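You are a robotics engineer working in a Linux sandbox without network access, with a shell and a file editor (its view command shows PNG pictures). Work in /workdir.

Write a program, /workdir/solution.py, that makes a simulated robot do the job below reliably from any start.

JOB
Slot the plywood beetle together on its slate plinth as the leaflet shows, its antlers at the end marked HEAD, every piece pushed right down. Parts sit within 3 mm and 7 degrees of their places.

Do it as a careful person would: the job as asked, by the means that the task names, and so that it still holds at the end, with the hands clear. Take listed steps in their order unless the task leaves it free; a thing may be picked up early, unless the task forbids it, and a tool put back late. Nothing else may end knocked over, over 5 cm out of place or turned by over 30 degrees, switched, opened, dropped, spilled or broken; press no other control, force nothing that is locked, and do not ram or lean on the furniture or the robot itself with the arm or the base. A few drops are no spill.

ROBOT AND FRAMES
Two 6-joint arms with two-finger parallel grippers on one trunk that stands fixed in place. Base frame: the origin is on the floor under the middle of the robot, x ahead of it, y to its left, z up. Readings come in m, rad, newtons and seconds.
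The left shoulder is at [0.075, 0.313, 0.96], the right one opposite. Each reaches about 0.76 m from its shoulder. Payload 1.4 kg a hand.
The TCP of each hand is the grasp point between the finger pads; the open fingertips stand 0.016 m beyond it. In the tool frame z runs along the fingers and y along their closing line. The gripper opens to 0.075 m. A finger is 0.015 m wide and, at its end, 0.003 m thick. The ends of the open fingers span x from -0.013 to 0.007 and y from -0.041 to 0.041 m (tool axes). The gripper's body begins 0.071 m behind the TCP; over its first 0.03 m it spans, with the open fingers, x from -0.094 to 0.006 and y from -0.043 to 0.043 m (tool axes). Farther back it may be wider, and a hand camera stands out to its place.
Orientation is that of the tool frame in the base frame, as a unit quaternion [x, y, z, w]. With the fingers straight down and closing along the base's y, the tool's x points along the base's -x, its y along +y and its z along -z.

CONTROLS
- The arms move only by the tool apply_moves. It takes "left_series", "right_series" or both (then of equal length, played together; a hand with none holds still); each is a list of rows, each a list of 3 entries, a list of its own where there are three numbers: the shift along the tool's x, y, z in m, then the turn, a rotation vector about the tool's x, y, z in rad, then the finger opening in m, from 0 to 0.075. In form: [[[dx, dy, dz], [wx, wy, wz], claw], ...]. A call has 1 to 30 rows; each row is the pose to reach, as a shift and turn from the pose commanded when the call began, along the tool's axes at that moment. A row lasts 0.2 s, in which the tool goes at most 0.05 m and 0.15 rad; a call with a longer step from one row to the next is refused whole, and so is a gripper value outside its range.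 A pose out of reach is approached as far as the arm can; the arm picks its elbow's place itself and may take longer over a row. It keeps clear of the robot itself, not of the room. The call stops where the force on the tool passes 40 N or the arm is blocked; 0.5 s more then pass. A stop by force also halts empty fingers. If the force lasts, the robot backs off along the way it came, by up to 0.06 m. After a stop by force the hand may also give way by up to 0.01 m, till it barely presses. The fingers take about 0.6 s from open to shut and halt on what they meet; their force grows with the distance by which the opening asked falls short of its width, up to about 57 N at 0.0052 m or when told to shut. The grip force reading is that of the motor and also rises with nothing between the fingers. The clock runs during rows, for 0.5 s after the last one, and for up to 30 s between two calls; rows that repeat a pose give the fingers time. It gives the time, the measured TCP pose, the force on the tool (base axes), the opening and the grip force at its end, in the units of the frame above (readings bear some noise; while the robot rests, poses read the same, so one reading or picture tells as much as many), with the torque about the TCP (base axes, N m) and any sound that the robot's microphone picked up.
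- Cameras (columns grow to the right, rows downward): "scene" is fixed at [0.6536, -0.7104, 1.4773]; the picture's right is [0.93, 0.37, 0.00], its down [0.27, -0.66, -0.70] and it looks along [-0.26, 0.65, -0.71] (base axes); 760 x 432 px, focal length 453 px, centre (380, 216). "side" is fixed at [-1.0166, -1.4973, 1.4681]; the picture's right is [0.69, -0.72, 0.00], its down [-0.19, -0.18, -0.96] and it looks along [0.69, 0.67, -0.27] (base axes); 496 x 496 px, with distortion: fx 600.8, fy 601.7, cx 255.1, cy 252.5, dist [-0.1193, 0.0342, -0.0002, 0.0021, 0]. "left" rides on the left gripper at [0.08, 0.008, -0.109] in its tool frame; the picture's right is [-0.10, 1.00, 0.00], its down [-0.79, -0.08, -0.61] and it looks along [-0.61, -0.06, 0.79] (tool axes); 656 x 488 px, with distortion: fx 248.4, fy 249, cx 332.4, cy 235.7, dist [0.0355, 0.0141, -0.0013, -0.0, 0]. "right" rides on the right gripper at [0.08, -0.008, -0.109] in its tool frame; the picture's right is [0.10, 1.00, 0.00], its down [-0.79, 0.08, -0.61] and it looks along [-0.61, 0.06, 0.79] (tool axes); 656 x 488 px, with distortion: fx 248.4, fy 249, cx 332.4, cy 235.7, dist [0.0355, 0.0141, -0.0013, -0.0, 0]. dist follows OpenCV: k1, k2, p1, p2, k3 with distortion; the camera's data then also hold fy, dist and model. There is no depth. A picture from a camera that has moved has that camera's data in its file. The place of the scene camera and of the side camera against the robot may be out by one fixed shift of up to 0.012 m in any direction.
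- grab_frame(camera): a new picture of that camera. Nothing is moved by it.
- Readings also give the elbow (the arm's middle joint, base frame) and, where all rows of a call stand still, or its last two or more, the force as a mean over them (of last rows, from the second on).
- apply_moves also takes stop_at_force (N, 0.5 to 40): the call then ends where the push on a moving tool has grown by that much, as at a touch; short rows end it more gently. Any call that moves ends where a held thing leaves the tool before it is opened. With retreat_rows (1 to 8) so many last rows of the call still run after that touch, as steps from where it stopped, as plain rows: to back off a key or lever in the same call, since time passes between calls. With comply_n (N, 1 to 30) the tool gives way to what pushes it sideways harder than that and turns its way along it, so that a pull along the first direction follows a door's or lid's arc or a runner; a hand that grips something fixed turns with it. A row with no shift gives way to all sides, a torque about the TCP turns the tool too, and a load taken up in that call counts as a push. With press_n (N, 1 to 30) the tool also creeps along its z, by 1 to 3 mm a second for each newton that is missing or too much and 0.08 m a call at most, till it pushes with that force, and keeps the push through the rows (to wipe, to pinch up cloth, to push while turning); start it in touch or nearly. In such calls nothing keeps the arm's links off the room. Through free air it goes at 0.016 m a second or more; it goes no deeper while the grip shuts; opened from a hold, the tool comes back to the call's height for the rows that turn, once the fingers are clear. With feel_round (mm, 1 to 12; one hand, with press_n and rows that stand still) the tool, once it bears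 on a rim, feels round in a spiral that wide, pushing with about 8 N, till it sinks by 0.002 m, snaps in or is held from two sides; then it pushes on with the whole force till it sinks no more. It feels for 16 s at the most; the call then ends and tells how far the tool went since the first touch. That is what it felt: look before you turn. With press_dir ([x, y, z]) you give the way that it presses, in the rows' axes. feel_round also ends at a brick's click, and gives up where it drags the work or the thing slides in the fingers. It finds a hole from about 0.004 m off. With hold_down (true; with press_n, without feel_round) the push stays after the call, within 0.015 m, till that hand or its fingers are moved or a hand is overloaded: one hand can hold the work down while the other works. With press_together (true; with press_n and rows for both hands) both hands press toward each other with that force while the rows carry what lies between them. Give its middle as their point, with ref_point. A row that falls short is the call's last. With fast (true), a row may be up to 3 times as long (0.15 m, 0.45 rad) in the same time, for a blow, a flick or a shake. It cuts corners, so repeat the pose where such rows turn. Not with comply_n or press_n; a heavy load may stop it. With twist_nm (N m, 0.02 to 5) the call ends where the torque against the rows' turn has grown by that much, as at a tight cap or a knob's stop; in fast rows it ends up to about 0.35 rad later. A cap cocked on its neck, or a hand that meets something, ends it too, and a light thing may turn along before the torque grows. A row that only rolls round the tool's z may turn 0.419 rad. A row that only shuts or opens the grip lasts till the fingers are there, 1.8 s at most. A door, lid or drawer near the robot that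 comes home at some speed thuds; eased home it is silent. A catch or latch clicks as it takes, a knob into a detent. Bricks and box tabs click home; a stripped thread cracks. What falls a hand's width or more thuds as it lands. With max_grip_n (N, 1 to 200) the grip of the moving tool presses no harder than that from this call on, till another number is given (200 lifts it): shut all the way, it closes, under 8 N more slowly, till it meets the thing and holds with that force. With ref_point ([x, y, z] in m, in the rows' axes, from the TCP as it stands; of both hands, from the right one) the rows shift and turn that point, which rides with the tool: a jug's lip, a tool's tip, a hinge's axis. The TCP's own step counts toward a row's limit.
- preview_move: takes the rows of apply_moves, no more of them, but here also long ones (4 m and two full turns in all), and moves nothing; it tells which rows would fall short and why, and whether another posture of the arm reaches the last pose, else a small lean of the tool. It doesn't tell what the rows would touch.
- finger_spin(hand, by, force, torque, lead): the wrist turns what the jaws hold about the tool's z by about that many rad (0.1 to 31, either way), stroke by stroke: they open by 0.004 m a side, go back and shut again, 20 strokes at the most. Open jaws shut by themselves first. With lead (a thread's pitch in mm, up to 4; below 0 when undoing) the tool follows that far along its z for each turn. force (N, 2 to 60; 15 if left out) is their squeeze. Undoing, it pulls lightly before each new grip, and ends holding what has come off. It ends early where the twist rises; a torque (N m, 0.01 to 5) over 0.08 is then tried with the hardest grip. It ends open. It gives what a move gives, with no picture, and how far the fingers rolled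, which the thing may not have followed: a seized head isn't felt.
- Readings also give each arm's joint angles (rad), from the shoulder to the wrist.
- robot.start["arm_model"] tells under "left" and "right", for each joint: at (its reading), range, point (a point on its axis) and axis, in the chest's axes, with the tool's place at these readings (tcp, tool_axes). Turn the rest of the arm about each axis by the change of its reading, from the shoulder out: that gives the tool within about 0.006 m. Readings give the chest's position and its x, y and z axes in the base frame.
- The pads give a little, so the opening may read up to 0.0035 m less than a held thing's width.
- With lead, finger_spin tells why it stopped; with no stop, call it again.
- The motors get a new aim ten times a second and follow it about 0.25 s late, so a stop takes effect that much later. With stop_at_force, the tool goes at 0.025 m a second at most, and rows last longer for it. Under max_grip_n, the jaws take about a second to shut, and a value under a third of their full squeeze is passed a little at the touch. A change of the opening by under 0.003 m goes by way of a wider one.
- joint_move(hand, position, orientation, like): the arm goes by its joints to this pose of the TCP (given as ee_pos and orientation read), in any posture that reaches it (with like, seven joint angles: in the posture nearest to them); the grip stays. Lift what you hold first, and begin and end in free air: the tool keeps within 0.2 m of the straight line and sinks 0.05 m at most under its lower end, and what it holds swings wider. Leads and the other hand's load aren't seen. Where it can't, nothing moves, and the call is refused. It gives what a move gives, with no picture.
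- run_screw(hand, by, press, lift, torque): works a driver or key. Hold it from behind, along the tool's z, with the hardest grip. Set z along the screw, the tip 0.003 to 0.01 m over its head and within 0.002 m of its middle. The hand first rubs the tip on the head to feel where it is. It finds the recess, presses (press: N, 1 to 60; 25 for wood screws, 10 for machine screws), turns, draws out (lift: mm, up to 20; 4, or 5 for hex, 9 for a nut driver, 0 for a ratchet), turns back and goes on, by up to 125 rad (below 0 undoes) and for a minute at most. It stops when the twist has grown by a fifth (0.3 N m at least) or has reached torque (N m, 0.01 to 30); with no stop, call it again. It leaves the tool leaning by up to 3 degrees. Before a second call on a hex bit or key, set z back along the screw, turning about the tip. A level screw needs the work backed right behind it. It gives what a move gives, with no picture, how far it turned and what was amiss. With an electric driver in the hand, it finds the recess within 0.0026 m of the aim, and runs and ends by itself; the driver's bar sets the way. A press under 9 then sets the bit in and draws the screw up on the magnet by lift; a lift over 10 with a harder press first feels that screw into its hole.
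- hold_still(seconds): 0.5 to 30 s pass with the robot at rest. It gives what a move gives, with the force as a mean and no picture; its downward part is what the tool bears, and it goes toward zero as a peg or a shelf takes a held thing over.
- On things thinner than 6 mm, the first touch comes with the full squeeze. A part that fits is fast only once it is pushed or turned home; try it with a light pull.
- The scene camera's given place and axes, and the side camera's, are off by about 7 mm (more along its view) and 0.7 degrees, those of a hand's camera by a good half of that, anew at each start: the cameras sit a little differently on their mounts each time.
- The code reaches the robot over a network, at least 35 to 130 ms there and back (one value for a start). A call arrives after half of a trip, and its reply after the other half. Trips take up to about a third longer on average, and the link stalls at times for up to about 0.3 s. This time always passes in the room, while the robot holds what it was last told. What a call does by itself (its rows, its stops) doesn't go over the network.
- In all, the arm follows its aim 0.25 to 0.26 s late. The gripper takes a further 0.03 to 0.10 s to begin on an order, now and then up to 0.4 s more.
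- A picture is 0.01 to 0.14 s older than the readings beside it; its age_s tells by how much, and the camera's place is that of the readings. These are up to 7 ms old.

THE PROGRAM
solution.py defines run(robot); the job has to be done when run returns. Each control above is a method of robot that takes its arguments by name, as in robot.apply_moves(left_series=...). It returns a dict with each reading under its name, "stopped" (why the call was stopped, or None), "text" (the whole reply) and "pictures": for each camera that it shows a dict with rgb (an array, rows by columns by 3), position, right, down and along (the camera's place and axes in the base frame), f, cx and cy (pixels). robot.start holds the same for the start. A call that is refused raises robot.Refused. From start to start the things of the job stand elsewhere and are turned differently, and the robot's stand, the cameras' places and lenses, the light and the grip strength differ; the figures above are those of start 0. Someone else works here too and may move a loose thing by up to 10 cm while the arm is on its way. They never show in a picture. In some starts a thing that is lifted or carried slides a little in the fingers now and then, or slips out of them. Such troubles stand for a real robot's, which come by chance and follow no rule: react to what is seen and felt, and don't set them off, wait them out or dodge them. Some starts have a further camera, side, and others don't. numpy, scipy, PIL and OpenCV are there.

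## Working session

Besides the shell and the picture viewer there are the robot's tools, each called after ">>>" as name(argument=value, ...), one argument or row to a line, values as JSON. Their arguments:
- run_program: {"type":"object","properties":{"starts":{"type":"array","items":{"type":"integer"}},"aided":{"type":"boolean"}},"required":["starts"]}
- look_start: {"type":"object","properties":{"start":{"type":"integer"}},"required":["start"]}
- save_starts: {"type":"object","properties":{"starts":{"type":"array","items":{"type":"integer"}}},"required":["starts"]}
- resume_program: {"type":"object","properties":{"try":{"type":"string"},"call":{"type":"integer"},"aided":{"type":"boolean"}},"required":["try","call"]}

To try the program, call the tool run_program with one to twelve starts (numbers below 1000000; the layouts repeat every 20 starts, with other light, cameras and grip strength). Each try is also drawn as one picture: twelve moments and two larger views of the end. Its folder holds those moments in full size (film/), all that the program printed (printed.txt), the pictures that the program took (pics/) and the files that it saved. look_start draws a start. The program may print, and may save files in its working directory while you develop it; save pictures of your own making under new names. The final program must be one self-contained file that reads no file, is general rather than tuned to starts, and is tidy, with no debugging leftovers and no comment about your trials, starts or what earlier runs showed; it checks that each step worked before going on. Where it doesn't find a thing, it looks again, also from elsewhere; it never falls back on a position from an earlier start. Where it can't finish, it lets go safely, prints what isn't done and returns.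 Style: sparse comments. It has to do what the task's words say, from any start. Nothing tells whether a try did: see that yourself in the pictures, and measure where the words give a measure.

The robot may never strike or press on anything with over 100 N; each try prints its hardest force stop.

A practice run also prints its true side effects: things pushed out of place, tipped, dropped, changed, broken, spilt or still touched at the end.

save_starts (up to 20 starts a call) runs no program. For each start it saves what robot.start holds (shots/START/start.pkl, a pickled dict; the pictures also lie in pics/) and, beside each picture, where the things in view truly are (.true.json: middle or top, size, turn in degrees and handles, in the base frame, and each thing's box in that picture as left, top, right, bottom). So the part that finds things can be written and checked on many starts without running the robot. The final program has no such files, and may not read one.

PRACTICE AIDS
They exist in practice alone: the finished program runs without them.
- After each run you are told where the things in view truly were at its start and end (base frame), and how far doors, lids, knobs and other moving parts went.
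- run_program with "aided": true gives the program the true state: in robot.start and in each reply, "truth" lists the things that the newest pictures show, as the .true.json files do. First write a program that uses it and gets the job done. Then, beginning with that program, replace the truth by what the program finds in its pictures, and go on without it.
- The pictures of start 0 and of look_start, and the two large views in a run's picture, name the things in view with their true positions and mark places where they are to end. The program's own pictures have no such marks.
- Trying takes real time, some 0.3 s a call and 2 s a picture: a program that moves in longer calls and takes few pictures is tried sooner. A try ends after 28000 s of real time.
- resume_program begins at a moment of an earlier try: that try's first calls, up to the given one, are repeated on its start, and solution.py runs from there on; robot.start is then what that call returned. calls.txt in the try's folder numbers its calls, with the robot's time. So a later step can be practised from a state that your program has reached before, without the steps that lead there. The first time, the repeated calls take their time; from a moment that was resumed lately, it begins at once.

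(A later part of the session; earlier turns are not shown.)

>>> run_program(
  starts=[300,301,302,305,307,309,310,312,313,316,317,319],
  aided=true,
)

```text
start 300: the program ran to its end; ended at 1157 s after 551 calls; force stops 0; side effects: none; picture: runs/031_start300/film.png
truly, at the start (base frame, m): slate plinth middle [0.522, 0.025, 0.746], turned -163.0 degrees; leg arch middle [0.435, -0.225, 0.774], turned -90.0 degrees; leg arch middle [0.505, -0.225, 0.774], turned -90.0 degrees; leg arch middle [0.575, -0.225, 0.774], turned -90.0 degrees; beetle spine middle [0.65, -0.28, 0.778], turned -90.0 degrees; antlers middle [0.655, 0.37, 0.78], turned -90.0 degrees; head piece middle [0.46, 0.37, 0.765], turned -90.0 degrees; neck shield middle [0.59, 0.37, 0.768], turned -90.0 degrees; middle rib middle [0.435, 0.25, 0.769], turned -90.0 degrees; large rib middle [0.545, 0.25, 0.774], turned -90.0 degrees; large rib middle [0.6, 0.25, 0.774], turned -90.0 degrees; large rib middle [0.655, 0.25, 0.774], turned -90.0 degrees; middle rib middle [0.49, 0.25, 0.769], turned -90.0 degrees; tail rib middle [0.525, 0.37, 0.765], turned -90.0 degrees; wing case middle [0.505, -0.36, 0.769], turned -90.0 degrees; wing case middle [0.575, -0.36, 0.769], turned -90.0 degrees
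truly, at the end (base frame, m): slate plinth middle [0.479, 0.021, 0.746], turned -163.0 degrees; leg arch middle [0.492, 0.026, 0.77], turned -73.0 degrees; leg arch middle [0.546, 0.041, 0.77], turned -73.0 degrees; leg arch middle [0.411, 0.002, 0.77], turned 107.0 degrees; beetle spine middle [0.479, 0.021, 0.803], turned -164.0 degrees; antlers middle [0.586, 0.053, 0.828], turned -72.0 degrees; head piece middle [0.559, 0.045, 0.812], turned 107.0 degrees; neck shield middle [0.533, 0.037, 0.816], turned 106.0 degrees; middle rib middle [0.398, -0.003, 0.817], turned 107.0 degrees; large rib middle [0.478, 0.021, 0.821], turned -74.0 degrees; large rib middle [0.452, 0.014, 0.821], turned -74.0 degrees; large rib middle [0.425, 0.006, 0.821], turned -73.0 degrees; middle rib middle [0.506, 0.029, 0.817], turned 107.0 degrees; tail rib middle [0.371, -0.01, 0.812], turned -74.0 degrees; wing case middle [0.444, 0.039, 0.836], turned 16.0 degrees; wing case middle [0.459, -0.013, 0.836], turned 16.0 degrees
The beetle is built, with every piece right down.

start 301: the program ran to its end; ended at 1210 s after 589 calls; force stops 0; side effects: none; picture: runs/031_start301/film.png
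truly, at the start (base frame, m): slate plinth middle [0.534, -0.021, 0.746], turned 101.0 degrees; leg arch middle [0.435, -0.275, 0.774], turned -90.0 degrees; leg arch middle [0.505, -0.275, 0.774], turned -90.0 degrees; leg arch middle [0.575, -0.275, 0.774], turned -90.0 degrees; beetle spine middle [0.65, -0.33, 0.778], turned -90.0 degrees; antlers middle [0.655, 0.32, 0.78], turned -90.0 degrees; head piece middle [0.46, 0.32, 0.765], turned -90.0 degrees; neck shield middle [0.59, 0.32, 0.768], turned -90.0 degrees; middle rib middle [0.435, 0.2, 0.769], turned -90.0 degrees; large rib middle [0.545, 0.2, 0.774], turned -90.0 degrees; large rib middle [0.6, 0.2, 0.774], turned -90.0 degrees; large rib middle [0.655, 0.2, 0.774], turned -90.0 degrees; middle rib middle [0.49, 0.2, 0.769], turned -90.0 degrees; tail rib middle [0.525, 0.32, 0.765], turned -90.0 degrees; wing case middle [0.505, -0.41, 0.769], turned -90.0 degrees; wing case middle [0.575, -0.41, 0.769], turned -90.0 degrees
truly, at the end (base frame, m): slate plinth middle [0.496, -0.021, 0.746], turned 100.0 degrees; leg arch middle [0.498, -0.035, 0.77], turned 10.0 degrees; leg arch middle [0.508, -0.09, 0.77], turned 11.0 degrees; leg arch middle [0.483, 0.048, 0.77], turned -169.0 degrees; beetle spine middle [0.496, -0.021, 0.803], turned 100.0 degrees; antlers middle [0.516, -0.131, 0.828], turned -170.0 degrees; head piece middle [0.511, -0.103, 0.812], turned 10.0 degrees; neck shield middle [0.506, -0.076, 0.816], turned -170.0 degrees; middle rib middle [0.501, -0.048, 0.817], turned 10.0 degrees; large rib middle [0.496, -0.02, 0.821], turned 12.0 degrees; large rib middle [0.491, 0.007, 0.821], turned 12.0 degrees; large rib middle [0.485, 0.035, 0.821], turned -168.0 degrees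; middle rib middle [0.481, 0.062, 0.817], turned 10.0 degrees; tail rib middle [0.475, 0.09, 0.812], turned 10.0 degrees; wing case middle [0.517, 0.012, 0.836], turned 101.0 degrees; wing case middle [0.464, 0.002, 0.836], turned 101.0 degrees
The beetle is built, with every piece right down.

start 302: the program ran to its end; ended at 953 s after 476 calls; force stops 0; side effects: none; picture: runs/031_start302/film.png
truly, at the start (base frame, m): slate plinth middle [0.474, 0.017, 0.746], turned -83.0 degrees; leg arch middle [0.385, -0.225, 0.774], turned -90.0 degrees; leg arch middle [0.455, -0.225, 0.774], turned -90.0 degrees; leg arch middle [0.525, -0.225, 0.774], turned -90.0 degrees; beetle spine middle [0.6, -0.28, 0.778], turned -90.0 degrees; antlers middle [0.605, 0.37, 0.78], turned -90.0 degrees; head piece middle [0.41, 0.37, 0.765], turned -90.0 degrees; neck shield middle [0.54, 0.37, 0.768], turned -90.0 degrees; middle rib middle [0.385, 0.25, 0.769], turned -90.0 degrees; large rib middle [0.495, 0.25, 0.774], turned -90.0 degrees; large rib middle [0.55, 0.25, 0.774], turned -90.0 degrees; large rib middle [0.605, 0.25, 0.774], turned -90.0 degrees; middle rib middle [0.44, 0.25, 0.769], turned -90.0 degrees; tail rib middle [0.475, 0.37, 0.765], turned -90.0 degrees; wing case middle [0.455, -0.36, 0.769], turned -90.0 degrees; wing case middle [0.525, -0.36, 0.769], turned -90.0 degrees
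truly, at the end (base frame, m): slate plinth middle [0.474, 0.017, 0.746], turned -83.0 degrees; leg arch middle [0.472, 0.031, 0.77], turned -173.0 degrees; leg arch middle [0.465, 0.086, 0.77], turned -173.0 degrees; leg arch middle [0.482, -0.052, 0.77], turned -173.0 degrees; beetle spine middle [0.474, 0.017, 0.804], turned -83.0 degrees; antlers middle [0.46, 0.128, 0.828], turned 7.0 degrees; head piece middle [0.464, 0.1, 0.812], turned -173.0 degrees; neck shield middle [0.467, 0.072, 0.816], turned -173.0 degrees; middle rib middle [0.47, 0.044, 0.817], turned -173.0 degrees; large rib middle [0.474, 0.017, 0.821], turned 7.0 degrees; large rib middle [0.477, -0.011, 0.821], turned 7.0 degrees; large rib middle [0.48, -0.038, 0.821], turned 7.0 degrees; middle rib middle [0.484, -0.067, 0.817], turned 7.0 degrees; tail rib middle [0.487, -0.094, 0.813], turned -174.0 degrees; wing case middle [0.45, -0.014, 0.836], turned 96.0 degrees; wing case middle [0.504, -0.007, 0.836], turned 97.0 degrees
The beetle is built, with every piece right down.

start 305: the program ran to its end; ended at 1027 s after 519 calls; force stops 0; side effects: none; picture: runs/031_start305/film.png
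truly, at the start (base frame, m): slate plinth middle [0.495, -0.029, 0.746], turned -113.0 degrees; leg arch middle [0.385, -0.275, 0.774], turned -90.0 degrees; leg arch middle [0.455, -0.275, 0.774], turned -90.0 degrees; leg arch middle [0.525, -0.275, 0.774], turned -90.0 degrees; beetle spine middle [0.6, -0.33, 0.778], turned -90.0 degrees; antlers middle [0.605, 0.32, 0.78], turned -90.0 degrees; head piece middle [0.41, 0.32, 0.765], turned -90.0 degrees; neck shield middle [0.54, 0.32, 0.768], turned -90.0 degrees; middle rib middle [0.385, 0.2, 0.769], turned -90.0 degrees; large rib middle [0.495, 0.2, 0.774], turned -90.0 degrees; large rib middle [0.55, 0.2, 0.774], turned -90.0 degrees; large rib middle [0.605, 0.2, 0.774], turned -90.0 degrees; middle rib middle [0.44, 0.2, 0.769], turned -90.0 degrees; tail rib middle [0.475, 0.32, 0.765], turned -90.0 degrees; wing case middle [0.455, -0.41, 0.769], turned -90.0 degrees; wing case middle [0.525, -0.41, 0.769], turned -90.0 degrees
truly, at the end (base frame, m): slate plinth middle [0.495, -0.029, 0.746], turned -113.0 degrees; leg arch middle [0.5, -0.016, 0.77], turned 157.0 degrees; leg arch middle [0.522, 0.036, 0.77], turned 157.0 degrees; leg arch middle [0.468, -0.093, 0.77], turned 157.0 degrees; beetle spine middle [0.495, -0.029, 0.803], turned -113.0 degrees; antlers middle [0.539, 0.074, 0.828], turned 157.0 degrees; head piece middle [0.528, 0.049, 0.812], turned 157.0 degrees; neck shield middle [0.517, 0.023, 0.816], turned 156.0 degrees; middle rib middle [0.506, -0.003, 0.817], turned -23.0 degrees; large rib middle [0.495, -0.029, 0.821], turned -23.0 degrees; large rib middle [0.484, -0.054, 0.821], turned -23.0 degrees; large rib middle [0.473, -0.08, 0.821], turned -23.0 degrees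; middle rib middle [0.462, -0.106, 0.817], turned -24.0 degrees; tail rib middle [0.451, -0.132, 0.812], turned 153.0 degrees; wing case middle [0.459, -0.044, 0.836], turned 67.0 degrees; wing case middle [0.509, -0.065, 0.836], turned 67.0 degrees
The beetle is built, with every piece right down.

start 307: the program ran to its end; ended at 1184 s after 570 calls; force stops 0; side effects: none; picture: runs/031_start307/film.png
truly, at the start (base frame, m): slate plinth middle [0.469, 0.128, 0.746], turned 171.0 degrees; leg arch middle [0.385, -0.175, 0.774], turned -90.0 degrees; leg arch middle [0.455, -0.175, 0.774], turned -90.0 degrees; leg arch middle [0.525, -0.175, 0.774], turned -90.0 degrees; beetle spine middle [0.6, -0.23, 0.778], turned -90.0 degrees; antlers middle [0.605, 0.42, 0.78], turned -90.0 degrees; head piece middle [0.41, 0.42, 0.765], turned -90.0 degrees; neck shield middle [0.54, 0.42, 0.768], turned -90.0 degrees; middle rib middle [0.385, 0.3, 0.769], turned -90.0 degrees; large rib middle [0.495, 0.3, 0.774], turned -90.0 degrees; large rib middle [0.55, 0.3, 0.774], turned -90.0 degrees; large rib middle [0.605, 0.3, 0.774], turned -90.0 degrees; middle rib middle [0.44, 0.3, 0.769], turned -90.0 degrees; tail rib middle [0.475, 0.42, 0.765], turned -90.0 degrees; wing case middle [0.455, -0.31, 0.769], turned -90.0 degrees; wing case middle [0.525, -0.31, 0.769], turned -90.0 degrees
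truly, at the end (base frame, m): slate plinth middle [0.423, 0.13, 0.746], turned 170.0 degrees; leg arch middle [0.437, 0.127, 0.77], turned -100.0 degrees; leg arch middle [0.492, 0.117, 0.77], turned -100.0 degrees; leg arch middle [0.354, 0.141, 0.77], turned -100.0 degrees; beetle spine middle [0.423, 0.129, 0.803], turned 170.0 degrees; antlers middle [0.533, 0.11, 0.828], turned 80.0 degrees; head piece middle [0.506, 0.115, 0.812], turned 80.0 degrees; neck shield middle [0.479, 0.12, 0.816], turned 80.0 degrees; middle rib middle [0.451, 0.125, 0.817], turned 80.0 degrees; large rib middle [0.423, 0.129, 0.821], turned 80.0 degrees; large rib middle [0.396, 0.134, 0.821], turned 80.0 degrees; large rib middle [0.368, 0.139, 0.821], turned 80.0 degrees; middle rib middle [0.341, 0.144, 0.817], turned 80.0 degrees; tail rib middle [0.313, 0.149, 0.812], turned 80.0 degrees; wing case middle [0.401, 0.16, 0.836], turned -10.0 degrees; wing case middle [0.391, 0.107, 0.836], turned -10.0 degrees
The beetle is built, with every piece right down.

start 309: the program ran to its end; ended at 1026 s after 503 calls; force stops 0; side effects: none; picture: runs/031_start309/film.png
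truly, at the start (base frame, m): slate plinth middle [0.49, 0.071, 0.746], turned -114.0 degrees; leg arch middle [0.385, -0.175, 0.774], turned -90.0 degrees; leg arch middle [0.455, -0.175, 0.774], turned -90.0 degrees; leg arch middle [0.525, -0.175, 0.774], turned -90.0 degrees; beetle spine middle [0.6, -0.23, 0.778], turned -90.0 degrees; antlers middle [0.605, 0.42, 0.78], turned -90.0 degrees; head piece middle [0.41, 0.42, 0.765], turned -90.0 degrees; neck shield middle [0.54, 0.42, 0.768], turned -90.0 degrees; middle rib middle [0.385, 0.3, 0.769], turned -90.0 degrees; large rib middle [0.495, 0.3, 0.774], turned -90.0 degrees; large rib middle [0.55, 0.3, 0.774], turned -90.0 degrees; large rib middle [0.605, 0.3, 0.774], turned -90.0 degrees; middle rib middle [0.44, 0.3, 0.769], turned -90.0 degrees; tail rib middle [0.475, 0.42, 0.765], turned -90.0 degrees; wing case middle [0.455, -0.31, 0.769], turned -90.0 degrees; wing case middle [0.525, -0.31, 0.769], turned -90.0 degrees
truly, at the end (base frame, m): slate plinth middle [0.489, 0.072, 0.746], turned -113.0 degrees; leg arch middle [0.494, 0.085, 0.77], turned -23.0 degrees; leg arch middle [0.516, 0.136, 0.77], turned -23.0 degrees; leg arch middle [0.461, 0.007, 0.77], turned 157.0 degrees; beetle spine middle [0.489, 0.072, 0.803], turned -113.0 degrees; antlers middle [0.532, 0.175, 0.828], turned 157.0 degrees; head piece middle [0.521, 0.149, 0.812], turned 158.0 degrees; neck shield middle [0.51, 0.123, 0.816], turned 157.0 degrees; middle rib middle [0.499, 0.098, 0.817], turned 157.0 degrees; large rib middle [0.489, 0.072, 0.821], turned 157.0 degrees; large rib middle [0.478, 0.046, 0.821], turned 157.0 degrees; large rib middle [0.467, 0.02, 0.821], turned 157.0 degrees; middle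 rib middle [0.456, -0.005, 0.817], turned 157.0 degrees; tail rib middle [0.445, -0.031, 0.812], turned 157.0 degrees; wing case middle [0.453, 0.057, 0.836], turned 67.0 degrees; wing case middle [0.503, 0.035, 0.836], turned 67.0 degrees
The beetle is built, with every piece right down.

start 310: the program ran to its end; ended at 966 s after 474 calls; force stops 0; side effects: none; picture: runs/031_start310/film.png
truly, at the start (base frame, m): slate plinth middle [0.47, 0.051, 0.746], turned 31.0 degrees; leg arch middle [0.385, -0.175, 0.774], turned -90.0 degrees; leg arch middle [0.455, -0.175, 0.774], turned -90.0 degrees; leg arch middle [0.525, -0.175, 0.774], turned -90.0 degrees; beetle spine middle [0.6, -0.23, 0.778], turned -90.0 degrees; antlers middle [0.605, 0.42, 0.78], turned -90.0 degrees; head piece middle [0.41, 0.42, 0.765], turned -90.0 degrees; neck shield middle [0.54, 0.42, 0.768], turned -90.0 degrees; middle rib middle [0.385, 0.3, 0.769], turned -90.0 degrees; large rib middle [0.495, 0.3, 0.774], turned -90.0 degrees; large rib middle [0.55, 0.3, 0.774], turned -90.0 degrees; large rib middle [0.605, 0.3, 0.774], turned -90.0 degrees; middle rib middle [0.44, 0.3, 0.769], turned -90.0 degrees; tail rib middle [0.475, 0.42, 0.765], turned -90.0 degrees; wing case middle [0.455, -0.31, 0.769], turned -90.0 degrees; wing case middle [0.525, -0.31, 0.769], turned -90.0 degrees
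truly, at the end (base frame, m): slate plinth middle [0.47, 0.051, 0.746], turned 31.0 degrees; leg arch middle [0.458, 0.044, 0.77], turned -59.0 degrees; leg arch middle [0.41, 0.016, 0.77], turned -59.0 degrees; leg arch middle [0.53, 0.087, 0.77], turned -59.0 degrees; beetle spine middle [0.47, 0.052, 0.803], turned 31.0 degrees; antlers middle [0.374, -0.005, 0.828], turned -59.0 degrees; head piece middle [0.398, 0.009, 0.812], turned 121.0 degrees; neck shield middle [0.422, 0.023, 0.816], turned -59.0 degrees; middle rib middle [0.446, 0.038, 0.817], turned -59.0 degrees; large rib middle [0.47, 0.052, 0.821], turned -59.0 degrees; large rib middle [0.494, 0.066, 0.821], turned -59.0 degrees; large rib middle [0.518, 0.08, 0.821], turned 121.0 degrees; middle rib middle [0.542, 0.095, 0.817], turned -59.0 degrees; tail rib middle [0.566, 0.109, 0.812], turned 122.0 degrees; wing case middle [0.508, 0.043, 0.836], turned -149.0 degrees; wing case middle [0.48, 0.089, 0.836], turned -149.0 degrees
The beetle is built, with every piece right down.

start 312: the program ran to its end; ended at 1040 s after 488 calls; force stops 0; side effects: none; picture: runs/031_start312/film.png
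truly, at the start (base frame, m): slate plinth middle [0.548, 0.075, 0.746], turned -99.0 degrees; leg arch middle [0.435, -0.175, 0.774], turned -90.0 degrees; leg arch middle [0.505, -0.175, 0.774], turned -90.0 degrees; leg arch middle [0.575, -0.175, 0.774], turned -90.0 degrees; beetle spine middle [0.65, -0.23, 0.778], turned -90.0 degrees; antlers middle [0.655, 0.42, 0.78], turned -90.0 degrees; head piece middle [0.46, 0.42, 0.765], turned -90.0 degrees; neck shield middle [0.59, 0.42, 0.768], turned -90.0 degrees; middle rib middle [0.435, 0.3, 0.769], turned -90.0 degrees; large rib middle [0.545, 0.3, 0.774], turned -90.0 degrees; large rib middle [0.6, 0.3, 0.774], turned -90.0 degrees; large rib middle [0.655, 0.3, 0.774], turned -90.0 degrees; middle rib middle [0.49, 0.3, 0.769], turned -90.0 degrees; tail rib middle [0.525, 0.42, 0.765], turned -90.0 degrees; wing case middle [0.505, -0.31, 0.769], turned -90.0 degrees; wing case middle [0.575, -0.31, 0.769], turned -90.0 degrees
truly, at the end (base frame, m): slate plinth middle [0.508, 0.076, 0.746], turned -98.0 degrees; leg arch middle [0.51, 0.09, 0.77], turned -8.0 degrees; leg arch middle [0.517, 0.145, 0.77], turned -8.0 degrees; leg arch middle [0.498, 0.007, 0.77], turned 172.0 degrees; beetle spine middle [0.508, 0.076, 0.803], turned -98.0 degrees; antlers middle [0.523, 0.187, 0.828], turned 172.0 degrees; head piece middle [0.519, 0.159, 0.812], turned 171.0 degrees; neck shield middle [0.515, 0.132, 0.816], turned 172.0 degrees; middle rib middle [0.511, 0.104, 0.817], turned 172.0 degrees; large rib middle [0.508, 0.076, 0.821], turned 172.0 degrees; large rib middle [0.504, 0.049, 0.821], turned 172.0 degrees; large rib middle [0.5, 0.021, 0.821], turned 172.0 degrees; middle rib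 middle [0.496, -0.007, 0.817], turned 172.0 degrees; tail rib middle [0.492, -0.035, 0.812], turned 172.0 degrees; wing case middle [0.477, 0.052, 0.836], turned 81.0 degrees; wing case middle [0.531, 0.045, 0.836], turned 82.0 degrees
The beetle is built, with every piece right down.

start 313: the program ran to its end; ended at 1056 s after 488 calls; force stops 0; side effects: none; picture: runs/031_start313/film.png
truly, at the start (base frame, m): slate plinth middle [0.468, 0.078, 0.746], turned -91.0 degrees; leg arch middle [0.335, -0.175, 0.774], turned -90.0 degrees; leg arch middle [0.405, -0.175, 0.774], turned -90.0 degrees; leg arch middle [0.475, -0.175, 0.774], turned -90.0 degrees; beetle spine middle [0.55, -0.23, 0.778], turned -90.0 degrees; antlers middle [0.555, 0.42, 0.78], turned -90.0 degrees; head piece middle [0.36, 0.42, 0.765], turned -90.0 degrees; neck shield middle [0.49, 0.42, 0.768], turned -90.0 degrees; middle rib middle [0.335, 0.3, 0.769], turned -90.0 degrees; large rib middle [0.445, 0.3, 0.774], turned -90.0 degrees; large rib middle [0.5, 0.3, 0.774], turned -90.0 degrees; large rib middle [0.555, 0.3, 0.774], turned -90.0 degrees; middle rib middle [0.39, 0.3, 0.769], turned -90.0 degrees; tail rib middle [0.425, 0.42, 0.765], turned -90.0 degrees; wing case middle [0.405, -0.31, 0.769], turned -90.0 degrees; wing case middle [0.475, -0.31, 0.769], turned -90.0 degrees
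truly, at the end (base frame, m): slate plinth middle [0.468, 0.078, 0.746], turned -91.0 degrees; leg arch middle [0.469, 0.093, 0.77], turned -1.0 degrees; leg arch middle [0.47, 0.149, 0.77], turned -1.0 degrees; leg arch middle [0.467, 0.009, 0.77], turned 179.0 degrees; beetle spine middle [0.469, 0.079, 0.803], turned -91.0 degrees; antlers middle [0.471, 0.191, 0.828], turned -1.0 degrees; head piece middle [0.471, 0.163, 0.812], turned 179.0 degrees; neck shield middle [0.47, 0.135, 0.816], turned 179.0 degrees; middle rib middle [0.47, 0.107, 0.817], turned 179.0 degrees; large rib middle [0.469, 0.079, 0.821], turned 179.0 degrees; large rib middle [0.468, 0.051, 0.821], turned 179.0 degrees; large rib middle [0.468, 0.023, 0.821], turned 180.0 degrees; middle rib middle [0.467, -0.005, 0.817], turned 179.0 degrees; tail rib middle [0.467, -0.033, 0.812], turned 179.0 degrees; wing case middle [0.441, 0.051, 0.836], turned -91.0 degrees; wing case middle [0.495, 0.051, 0.836], turned 89.0 degrees
The beetle is built, with every piece right down.

start 316: the program ran to its end; ended at 840 s after 371 calls; force stops 0; side effects: none; picture: runs/031_start316/film.png
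truly, at the start (base frame, m): slate plinth middle [0.478, -0.094, 0.746], turned -178.0 degrees; leg arch middle [0.385, -0.275, 0.774], turned -90.0 degrees; leg arch middle [0.455, -0.275, 0.774], turned -90.0 degrees; leg arch middle [0.525, -0.275, 0.774], turned -90.0 degrees; beetle spine middle [0.6, -0.33, 0.778], turned -90.0 degrees; antlers middle [0.605, 0.32, 0.78], turned -90.0 degrees; head piece middle [0.41, 0.32, 0.765], turned -90.0 degrees; neck shield middle [0.54, 0.32, 0.768], turned -90.0 degrees; middle rib middle [0.385, 0.2, 0.769], turned -90.0 degrees; large rib middle [0.495, 0.2, 0.774], turned -90.0 degrees; large rib middle [0.55, 0.2, 0.774], turned -90.0 degrees; large rib middle [0.605, 0.2, 0.774], turned -90.0 degrees; middle rib middle [0.44, 0.2, 0.769], turned -90.0 degrees; tail rib middle [0.475, 0.32, 0.765], turned -90.0 degrees; wing case middle [0.455, -0.41, 0.769], turned -90.0 degrees; wing case middle [0.525, -0.41, 0.769], turned -90.0 degrees
truly, at the end (base frame, m): slate plinth middle [0.432, -0.095, 0.746], turned -179.0 degrees; leg arch middle [0.446, -0.095, 0.77], turned 91.0 degrees; leg arch middle [0.502, -0.094, 0.77], turned 91.0 degrees; leg arch middle [0.362, -0.095, 0.77], turned 91.0 degrees; beetle spine middle [0.432, -0.095, 0.803], turned -180.0 degrees; antlers middle [0.605, 0.32, 0.78], turned -90.0 degrees; head piece middle [0.41, 0.32, 0.765], turned -90.0 degrees; neck shield middle [0.488, -0.095, 0.816], turned 91.0 degrees; middle rib middle [0.46, -0.094, 0.817], turned -90.0 degrees; large rib middle [0.432, -0.095, 0.821], turned -90.0 degrees; large rib middle [0.404, -0.095, 0.821], turned -90.0 degrees; large rib middle [0.376, -0.095, 0.821], turned -90.0 degrees;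 middle rib middle [0.348, -0.096, 0.817], turned -89.0 degrees; tail rib middle [0.4, -0.016, 0.755], turned 146.0 degrees; wing case middle [0.455, -0.41, 0.769], turned -90.0 degrees; wing case middle [0.525, -0.41, 0.769], turned -90.0 degrees
Stopped: the tail rib is not to be found standing. Not done: tail rib, antlers, head piece, wing case, wing case, name plate.

start 317: the program ran to its end; ended at 989 s after 484 calls; force stops 0; side effects: none; picture: runs/031_start317/film.png
truly, at the start (base frame, m): slate plinth middle [0.467, 0.003, 0.746], turned -177.0 degrees; leg arch middle [0.385, -0.275, 0.774], turned -90.0 degrees; leg arch middle [0.455, -0.275, 0.774], turned -90.0 degrees; leg arch middle [0.525, -0.275, 0.774], turned -90.0 degrees; beetle spine middle [0.6, -0.33, 0.778], turned -90.0 degrees; antlers middle [0.605, 0.32, 0.78], turned -90.0 degrees; head piece middle [0.41, 0.32, 0.765], turned -90.0 degrees; neck shield middle [0.54, 0.32, 0.768], turned -90.0 degrees; middle rib middle [0.385, 0.2, 0.769], turned -90.0 degrees; large rib middle [0.495, 0.2, 0.774], turned -90.0 degrees; large rib middle [0.55, 0.2, 0.774], turned -90.0 degrees; large rib middle [0.605, 0.2, 0.774], turned -90.0 degrees; middle rib middle [0.44, 0.2, 0.769], turned -90.0 degrees; tail rib middle [0.475, 0.32, 0.765], turned -90.0 degrees; wing case middle [0.455, -0.41, 0.769], turned -90.0 degrees; wing case middle [0.525, -0.41, 0.769], turned -90.0 degrees
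truly, at the end (base frame, m): slate plinth middle [0.433, 0.001, 0.746], turned -177.0 degrees; leg arch middle [0.447, 0.002, 0.77], turned 93.0 degrees; leg arch middle [0.503, 0.004, 0.77], turned -87.0 degrees; leg arch middle [0.363, -0.002, 0.77], turned 93.0 degrees; beetle spine middle [0.433, 0.001, 0.803], turned -178.0 degrees; antlers middle [0.545, 0.006, 0.828], turned 93.0 degrees; head piece middle [0.517, 0.005, 0.812], turned 93.0 degrees; neck shield middle [0.489, 0.004, 0.816], turned -88.0 degrees; middle rib middle [0.461, 0.003, 0.817], turned -88.0 degrees; large rib middle [0.433, 0.001, 0.821], turned 93.0 degrees; large rib middle [0.405, 0.0, 0.821], turned 93.0 degrees; large rib middle [0.377, -0.001, 0.821], turned 93.0 degrees; middle rib middle [0.349, -0.002, 0.817], turned 93.0 degrees; tail rib middle [0.321, -0.004, 0.813], turned 93.0 degrees; wing case middle [0.404, 0.027, 0.836], turned 3.0 degrees; wing case middle [0.407, -0.027, 0.836], turned 3.0 degrees
The beetle is built, with every piece right down.

start 319: the program ran to its end; ended at 1015 s after 496 calls; force stops 0; side effects: none; picture: runs/031_start319/film.png
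truly, at the start (base frame, m): slate plinth middle [0.522, 0.07, 0.746], turned -165.0 degrees; leg arch middle [0.435, -0.225, 0.774], turned -90.0 degrees; leg arch middle [0.505, -0.225, 0.774], turned -90.0 degrees; leg arch middle [0.575, -0.225, 0.774], turned -90.0 degrees; beetle spine middle [0.65, -0.28, 0.778], turned -90.0 degrees; antlers middle [0.655, 0.37, 0.78], turned -90.0 degrees; head piece middle [0.46, 0.37, 0.765], turned -90.0 degrees; neck shield middle [0.59, 0.37, 0.768], turned -90.0 degrees; middle rib middle [0.435, 0.25, 0.769], turned -90.0 degrees; large rib middle [0.545, 0.25, 0.774], turned -90.0 degrees; large rib middle [0.6, 0.25, 0.774], turned -90.0 degrees; large rib middle [0.655, 0.25, 0.774], turned -90.0 degrees; middle rib middle [0.49, 0.25, 0.769], turned -90.0 degrees; tail rib middle [0.525, 0.37, 0.765], turned -90.0 degrees; wing case middle [0.505, -0.36, 0.769], turned -90.0 degrees; wing case middle [0.575, -0.36, 0.769], turned -90.0 degrees
truly, at the end (base frame, m): slate plinth middle [0.477, 0.067, 0.746], turned -166.0 degrees; leg arch middle [0.491, 0.071, 0.77], turned -76.0 degrees; leg arch middle [0.545, 0.085, 0.77], turned -76.0 degrees; leg arch middle [0.41, 0.05, 0.77], turned 104.0 degrees; beetle spine middle [0.478, 0.068, 0.803], turned -166.0 degrees; antlers middle [0.586, 0.095, 0.828], turned -76.0 degrees; head piece middle [0.559, 0.089, 0.812], turned 105.0 degrees; neck shield middle [0.532, 0.082, 0.816], turned 104.0 degrees; middle rib middle [0.505, 0.075, 0.817], turned -76.0 degrees; large rib middle [0.478, 0.068, 0.821], turned 104.0 degrees; large rib middle [0.451, 0.061, 0.821], turned 104.0 degrees; large rib middle [0.424, 0.054, 0.821], turned -76.0 degrees;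 middle rib middle [0.396, 0.047, 0.817], turned 104.0 degrees; tail rib middle [0.369, 0.04, 0.812], turned 104.0 degrees; wing case middle [0.444, 0.087, 0.836], turned 14.0 degrees; wing case middle [0.457, 0.034, 0.836], turned 14.0 degrees
The beetle is built, with every piece right down.
```

```bash
cd /workdir; wc -l src/*.py; dev/sm 031 | tail -40
```

```text
    69 src/a_base.py
    63 src/b_solid.py
   158 src/c_view.py
    79 src/d_chain.py
   137 src/e_kit.py
   153 src/f_belief.py
   279 src/g_hand.py
   199 src/h_scene.py
   366 src/i_plan.py
   288 src/j_skill.py
   199 src/k_fitting.py
   121 src/m_job.py
  2111 total
leg/3 p1 w2 | leg/9 p1 w1 | leg/3 p1 w0 R | spine(relay) p0 w0 | spine p1 w0 | large p1 w0 | large/6 p1 w0 | large p1 w0 | middle p0 w0 R R | middle p1 w0 | middle p1 w0 R | neck/3 p1 w0 | tail p1 w0 R | antlers p1 w0 | head p1 w0 | wing p1 w0 R | wing/3 p1 w0 R R | name p3 w7 R R R R R R R R | 
1041 !! out of reach
2033 END The beetle is built, with every piece right down.
== 031_start301 2149 s  16 call 579 cpu 108
leg p1 w3 R | leg p2 w1 R R | leg/3 p2 w0 | spine(relay) p0 w0 | spine p1 w1 | large p1 w0 | large/3 p1 w0 R | large p1 w0 | middle p1 w0 | middle p1 w0 | neck/3 p1 w0 R R | tail p1 w0 | antlers p2 w0 | head(relay) p0 w0 R | head p1 w0 | wing p3 w0 R R | wing/3 p1 w0 R R | name(relay) p0 w0 | name p1 w0 R R R | 
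1585 !! apply_moves 434 left hand out of reach, approached as far as the arm can: row 7 (row 7: the arm would meet the other arm; shor
2149 END The beetle is built, with every piece right down.
== 031_start302 1773 s  16 call 467 cpu 85
leg p1 w1 R | leg p3 w5 R | leg p1 w0 R | spine/9 p1 w1 | large p1 w0 | large p1 w0 | large/9 p1 w0 | middle p1 w0 R | middle p1 w0 | neck p1 w0 R | tail p1 w0 | antlers/9 p1 w0 | head p1 w0 R | wing p1 w0 R R | wing p1 w0 R | name p1 w0 R | 
1773 END The beetle is built, with every piece right down.
== 031_start305 1900 s  16 call 510 cpu 74
leg p1 w0 | leg p2 w5 | leg p2 w7 | spine/6 p1 w0 | large p1 w0 | large p1 w0 | large/3 p1 w0 | middle p3 w0 | middle p2 w0 | neck p1 w0 R | tail p1 w0 | antlers/3 p1 w1 | head p1 w0 | wing p1 w0 | wing p1 w0 R R | name p2 w5 | 
1900 END The beetle is built, with every piece right down.
== 031_start307 2090 s  16 call 561 cpu 102
leg p1 w0 | leg p1 w1 R | leg p1 w3 R | spine/3 p1 w0 | large p1 w0 | large p1 w0 | large/6 p1 w0 | middle p1 w0 R | middle p1 w0 | neck p1 w0 | tail p1 w0 R R | antlers/6 p1 w0 R | head p0 w0 R | head p0 w0 R | head p1 w0 | wing p1 w0 R | wing p3 w2 R | name(relay) p0 w0 | name p2 w3 R R R R | 
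1441 !! out of reach
2090 END The beetle is built, with every piece right down.
== 031_start309 1838 s  16 call 491 cpu 89
leg p1 w2 R | leg/3 p7 w3 R R R R | leg p1 w2 R | spine/6 p1 w0 | large p1 w0 | large p1 w0 | large/9 p1 w0 | middle p1 w0 R | middle p1 w0 R | neck p1 w0 R | tail p1 w0 R | antlers/6 p1 w0 | head p1 w0 R | wing p1 w0 R R | wing p1 w0 R R | name p2 w5 R R | 
1838 END The beetle is built, with every piece right down.
== 031_start310 1758 s  16 call 465 cpu 81
leg p2 w4 R | leg p1 w0 | leg/6 p1 w1 R | spine/6 p1 w0 | large p2 w0 R R | large p1 w0 | large/9 p1 w0 | middle p1 w0 | middle p1 w0 | neck p1 w0 R | tail p1 w0 | antlers/9 p1 w0 | head p1 w0 R | wing p1 w0 R | wing p1 w0 R | name p2 w3 R R R R | 
1758 END The beetle is built, with every piece right down.
== 031_start312 1835 s  16 call 479 cpu 77
leg p1 w3 R | leg/3 p1 w3 | leg/3 p1 w2 | spine p1 w0 | large p1 w0 | large/6 p1 w0 | large p1 w0 | middle p1 w0 R | middle p1 w0 | neck/6 p1 w0 | tail p1 w0 R | antlers p1 w0 | head p1 w0 R | wing p1 w0 R | wing/6 p1 w0 R | name p1 w1 R R R R | 
1835 END The beetle is built, with every piece right down.
== 031_start313 1946 s  16 call 478 cpu 90
leg p1 w2 R | leg p1 w2 | leg p1 w2 | spine p1 w0 | large p1 w0 R | large p1 w0 R | large p1 w0 | middle p1 w0 R | middle p1 w0 R | neck p1 w0 R R | tail p1 w0 R | antlers p1 w0 | head p1 w0 R | wing p3 w1 R | wing p2 w0 R R | name p2 w4 R R R R | 
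1946 END The beetle is built, with every piece right down.
== 031_start316 1505 s  10 call 316 cpu 74
leg p2 w3 R R | leg p1 w2 R R | leg p2 w0 R | spine/6 p1 w0 R | large p1 w0 | large p1 w0 | large/6 p1 w0 R | middle p1 w0 | middle p1 w0 | neck p1 w0 R | tail p0 w0 R R R R R | 
1294 !! apply_moves 326 heard: thud
1294 !! slipped tail rib
1505 END Stopped: the tail rib is not to be found standing. Not done: tail rib, antlers, head piece, wing case, wing case, name plate.
== 031_start317 1812 s  16 call 474 cpu 84
leg p1 w2 R | leg p1 w1 | leg p1 w2 R | spine/9 p1 w0 | large p1 w0 | large p1 w0 | large/6 p1 w0 | middle p1 w0 R | middle p1 w0 R | neck p1 w0 R | tail p1 w0 R | antlers/9 p1 w0 | head p1 w0 R R | wing p1 w0 R | wing p1 w0 R | name p1 w1 R R R R R | 
1812 END The beetle is built, with every piece right down.
== 031_start319 1737 s  16 call 486 cpu 83
leg/3 p1 w1 R | leg/3 p1 w0 | leg/3 p1 w1 R | spine(relay) p0 w0 | spine p1 w0 | large p1 w0 R | large/6 p1 w0 | large p1 w0 | middle p1 w0 | middle p1 w0 R | neck/3 p1 w0 | tail p1 w0 R | antlers p1 w0 | head p1 w0 R | wing p1 w0 R | wing p1 w0 R | name p1 w0 R R R | 
1737 END The beetle is built, with every piece right down.
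```

```bash
cd /workdir; dev/lg 031_start316 200 | tail -80
```

```text
 991 grasp miss [1.5 2.8 1. ] [-0.4  0.1  0.   0.   0.   0. ]
 992 in [0.9 1.  1.5] [-5.2 -7.4  1. ]
 996 width 0.005
1008 watch 6.7 [-0.5 -1.1  1.2  0.9 -0.2 -0.7]
1021 LOOK 45 l observe 0.62/1456 held 0.68/88 [-0.   0.   0.1  2.3 -8.1  1.6] true [ 3.1 -7.7 -2.1]
1025 LOOK 46 r observe 0.53/1456 held 0.47/46 [-0.4  0.1  0.4  4.5 -7.   1.2] plinth 0.23/62 true [ 3.4 -8.  -2.2]
1032 peck [-0.8 -0.5 23.  -4.5 -2.4  4. ] [ 0.3 -1.1  0.9] [-0.2  0.1  0.   0.   0.   0. ]
1037 down [-0.5 -0.3 10.7 -2.9 -0.8  3.3] [ 0.5 -0.5  2.6]
1042 down [-0.5 -0.3 -0.2 -1.5 -2.   2.9] [ 1.6 -0.6  4.1]
1046 pressed [ 1.3 -0.5 -1.9 -1.6 -5.   1.4] [ 2.   0.5 12.3]
1054 LOOK 47 l settled 0.57/1176 held 0.49/49 [-0.5  0.1  0.2  5.  -6.4  1.3] true [ 2.7 -8.4 -2.1]
1054 seen [-0.3 -0.  -0.2  2.6  2.3  3.9]
1061 LOOK 48 l stays 0.59/1329
1061 seated? middle rib [-0.   0.  -0.3  1.6 -2.5  4.3] 0.58 65
1061 ##### 8 call 264 cpu 68
1062 ===== middle rib left True cost 0.6 lean 0 tilt 12 [14.7  0.  36.9] 
1072 LOOK 49 l grasp 0.56/1233
1075 grasp miss [-0.4  0.8  0.1] [-0.5  0.4 -0.6  0.   0.   0. ]
1078 in [0.2 0.5 0.7] [ 0.1 -0.3  2.8]
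1081 width 0.005
1103 watch 9.2 [-0.5 -2.   2.3  0.7  0.6 -0.4]
1114 LOOK 50 r observe 0.57/1627 held 0.61/60 [ -0.4   0.   -2.2   0.3 -64.1  -1.5] true [ 2.4 -6.8 -2.4]
1118 LOOK 51 l observe 0.60/2045 held 0.53/115 [  0.7   0.1  -2.    3.2 -65.7  -1.3] true [ 2.5 -6.1 -2.7]
1126 peck [-1.1 -1.5 21.3 -5.7  8.3  0.8] [ 5.4 -8.2 -0.1] [-0.2  0.2 -0.3  0.   0.   0. ]
1131 down [-1.  -2.3 19.8 -4.2  6.1  2.1] [ 3.  -7.2  7.1]
1135 pressed [-1.6  2.7 -1.5  1.1  8.6 -3.5] [-4.4  4.7  5.6]
1144 LOOK 52 r settled 0.56/1565 held 0.52/43 [ -0.2   0.1  -1.9   3.5 -63.1  -1.6] true [ 1.2 -8.5 -1.4]
1144 seen [-2.7  2.2 -1.1 -4.1 12.6 -2.9]
1151 LOOK 53 r stays 0.56/1650
1151 seated? middle rib [ 0.   0.5 -0.1  3.5 -0.8 -8. ] 0.52 64
1151 ##### 9 call 289 cpu 71
1152 ===== neck shield left True cost 3.0 lean 0 tilt -36 [21.9  0.  33.5] 
1167 refit neck shield 3.2 0.40 [ 0.2 -0.   0.   4.7 -0.1 -0.4]
1167 LOOK 54 l grasp 0.51/975
1172 grasp miss [ 0.2 -1.2  0.1] [-0.5 -0.  -0.1  0.   0.   0. ]
1174 in [ 0.5 -0.7 -0.3] [-0.3 -1.5  2.4]
1177 width 0.005
1200 watch 5.9 [ 0.1 -1.5  1.8  0.7 -0.1  0.3]
1210 LOOK 55 r observe 0.61/1616 held 0.57/82 [-0.1 -0.   0.1 -0.2 -1.9 -1. ] true [ 3.  -8.4 -2.4]
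1213 LOOK 56 l observe 0.53/1778 held 0.51/39 [-0.7  0.   0.  -0.6 -5.1 -1.5] plinth 0.33/43 true [ 3.  -8.  -2.5]
1221 peck [ 0.6 -0.9 21.5 -3.7  0.   0.1] [-0.3 -0.4  1.8] [-0.2 -0.  -0.1  0.   0.   0. ]
1224 down [ 0.8 -1.1 11.2 -3.7  0.1  0.2] [-0.1  0.6  1.4]
1229 down [ 0.7 -0.7 -0.4 -1.1 -3.4  6.1] [1.9 0.  3.2]
1233 pressed [  1.7   2.   -4.8   2.8 -12.8   4.4] [ 3.3 -2.2 12.1]
1241 LOOK 57 r settled 0.61/1525 held 0.57/45 [-0.8  0.  -0.2 -0.5 -4.9 -1.5] true [ 2.8 -8.6 -2.4]
1241 seen [-0.1 -0.6 -0.4 -2.7 -1.5  5. ]
1249 LOOK 58 r stays 0.62/1551
1249 seated? neck shield [-0.1 -0.  -0.   9.1 -8.3  0.4] 0.60 53
1249 ##### 10 call 316 cpu 74
1250 ===== tail rib left True cost 1.4 lean 0 tilt -18 [-12.9   0.   31.5] 
1266 refit tail rib 4.0 0.31 [  6.2  -0.1  -0.  -10.3   0.   -1.2]
1266 LOOK 59 l grasp 0.50/959 tail rib 0.31/58
1270 grasp miss [-1.1 -0.6 -0.3] [-0.   0.3 -0.   0.   0.   0. ]
1271 in [-0.8 -0.4  0.4] [-0.6 -0.5  2.4]
1274 width 0.005
1294 !! apply_moves 326 heard: thud
1294 !! slipped tail rib
1297 watch 3.3 [-0.5 -0.7  0.6  1.6 -0.6  1.1]
1310 refit tail rib 9.3 0.30 [-26.7   2.3   0.    9.9  -0.1 143.1]
1310 LOOK 60 l spot 0.46/1036 middle rib 0.24/48
1324 trace [('2 0.38/31', array([395.,  -1.])), ('2 0.36/35', array([401.,  -1.])), ('-7 0.05/30', array([263.,  77.])), ('-10 0.07/44', array([263.,  71.])), ('-6 0.06/28', array([263.,  77.])), ('-1
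1333 watch 4.1 [ 0.6 -1.4  1.9  0.3  0.5  0.6]
1346 refit tail rib 10.1 0.11 [ -1.1   3.7  -0.  -32.   -0.  -51.2]
1346 LOOK 61 r spot 0.56/1183 plinth 0.22/78
1356 trace [('-10 0.11/53', array([382.6,  -6.9])), ('-9 0.11/54', array([382.6,  -6.9])), ('-5 0.12/30', array([400.6,  -0.9])), ('-4 0.17/32', array([400.6,  -0.9])), ('-4 0.16/31', array([394.6,  -
1376 survey left [False, True, True] 0.56/1491
1395 survey right [True, True, True] 0.56/2356
1411 survey left [True, True, True] 0.62/687
1423 survey right [True, True, True] 0.59/1066
1436 survey left [True, True, True] 0.58/1145
1449 survey right [True, True, True] 0.53/1338
1457 watch 3.2 [-0.5 -0.7  0.6  1.6 -0.6  1.1]
1468 refit tail rib 3.1 0.29 [ -0.9   0.   -0.  -21.7   0.1  81.9]
1468 LOOK 62 l spot 0.47/1016 middle rib 0.24/46
1476 trace [('-7 0.07/34', array([262. ,  76.7])), ('-7 0.07/34', array([262. ,  76.7])), ('2 0.36/33', array([394. ,  -1.3])), ('1 0.35/33', array([400. ,  -1.3])), ('-8 0.05/34', array([262. ,  76.7
1483 watch 4.1 [ 0.6 -1.4  1.9  0.3  0.5  0.6]
1495 refit tail rib 5.7 0.06 [ -7.2   7.2  -0.1 -11.5   0.1  54.5]
1495 LOOK 63 r spot 0.56/1195 plinth 0.23/78
1505 trace [('-9 0.12/55', array([382.3,  -7.5])), ('-9 0.12/56', array([382.3,  -7.5])), ('-4 0.13/28', array([400.3,  -1.5])), ('-5 0.13/33', array([400.3,  -1.5])), ('-7 0.11/41', array([382.3,  -7
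1505 END Stopped: the tail rib is not to be found standing. Not done: tail rib, antlers, head piece, wing case, wing case, name plate.
```

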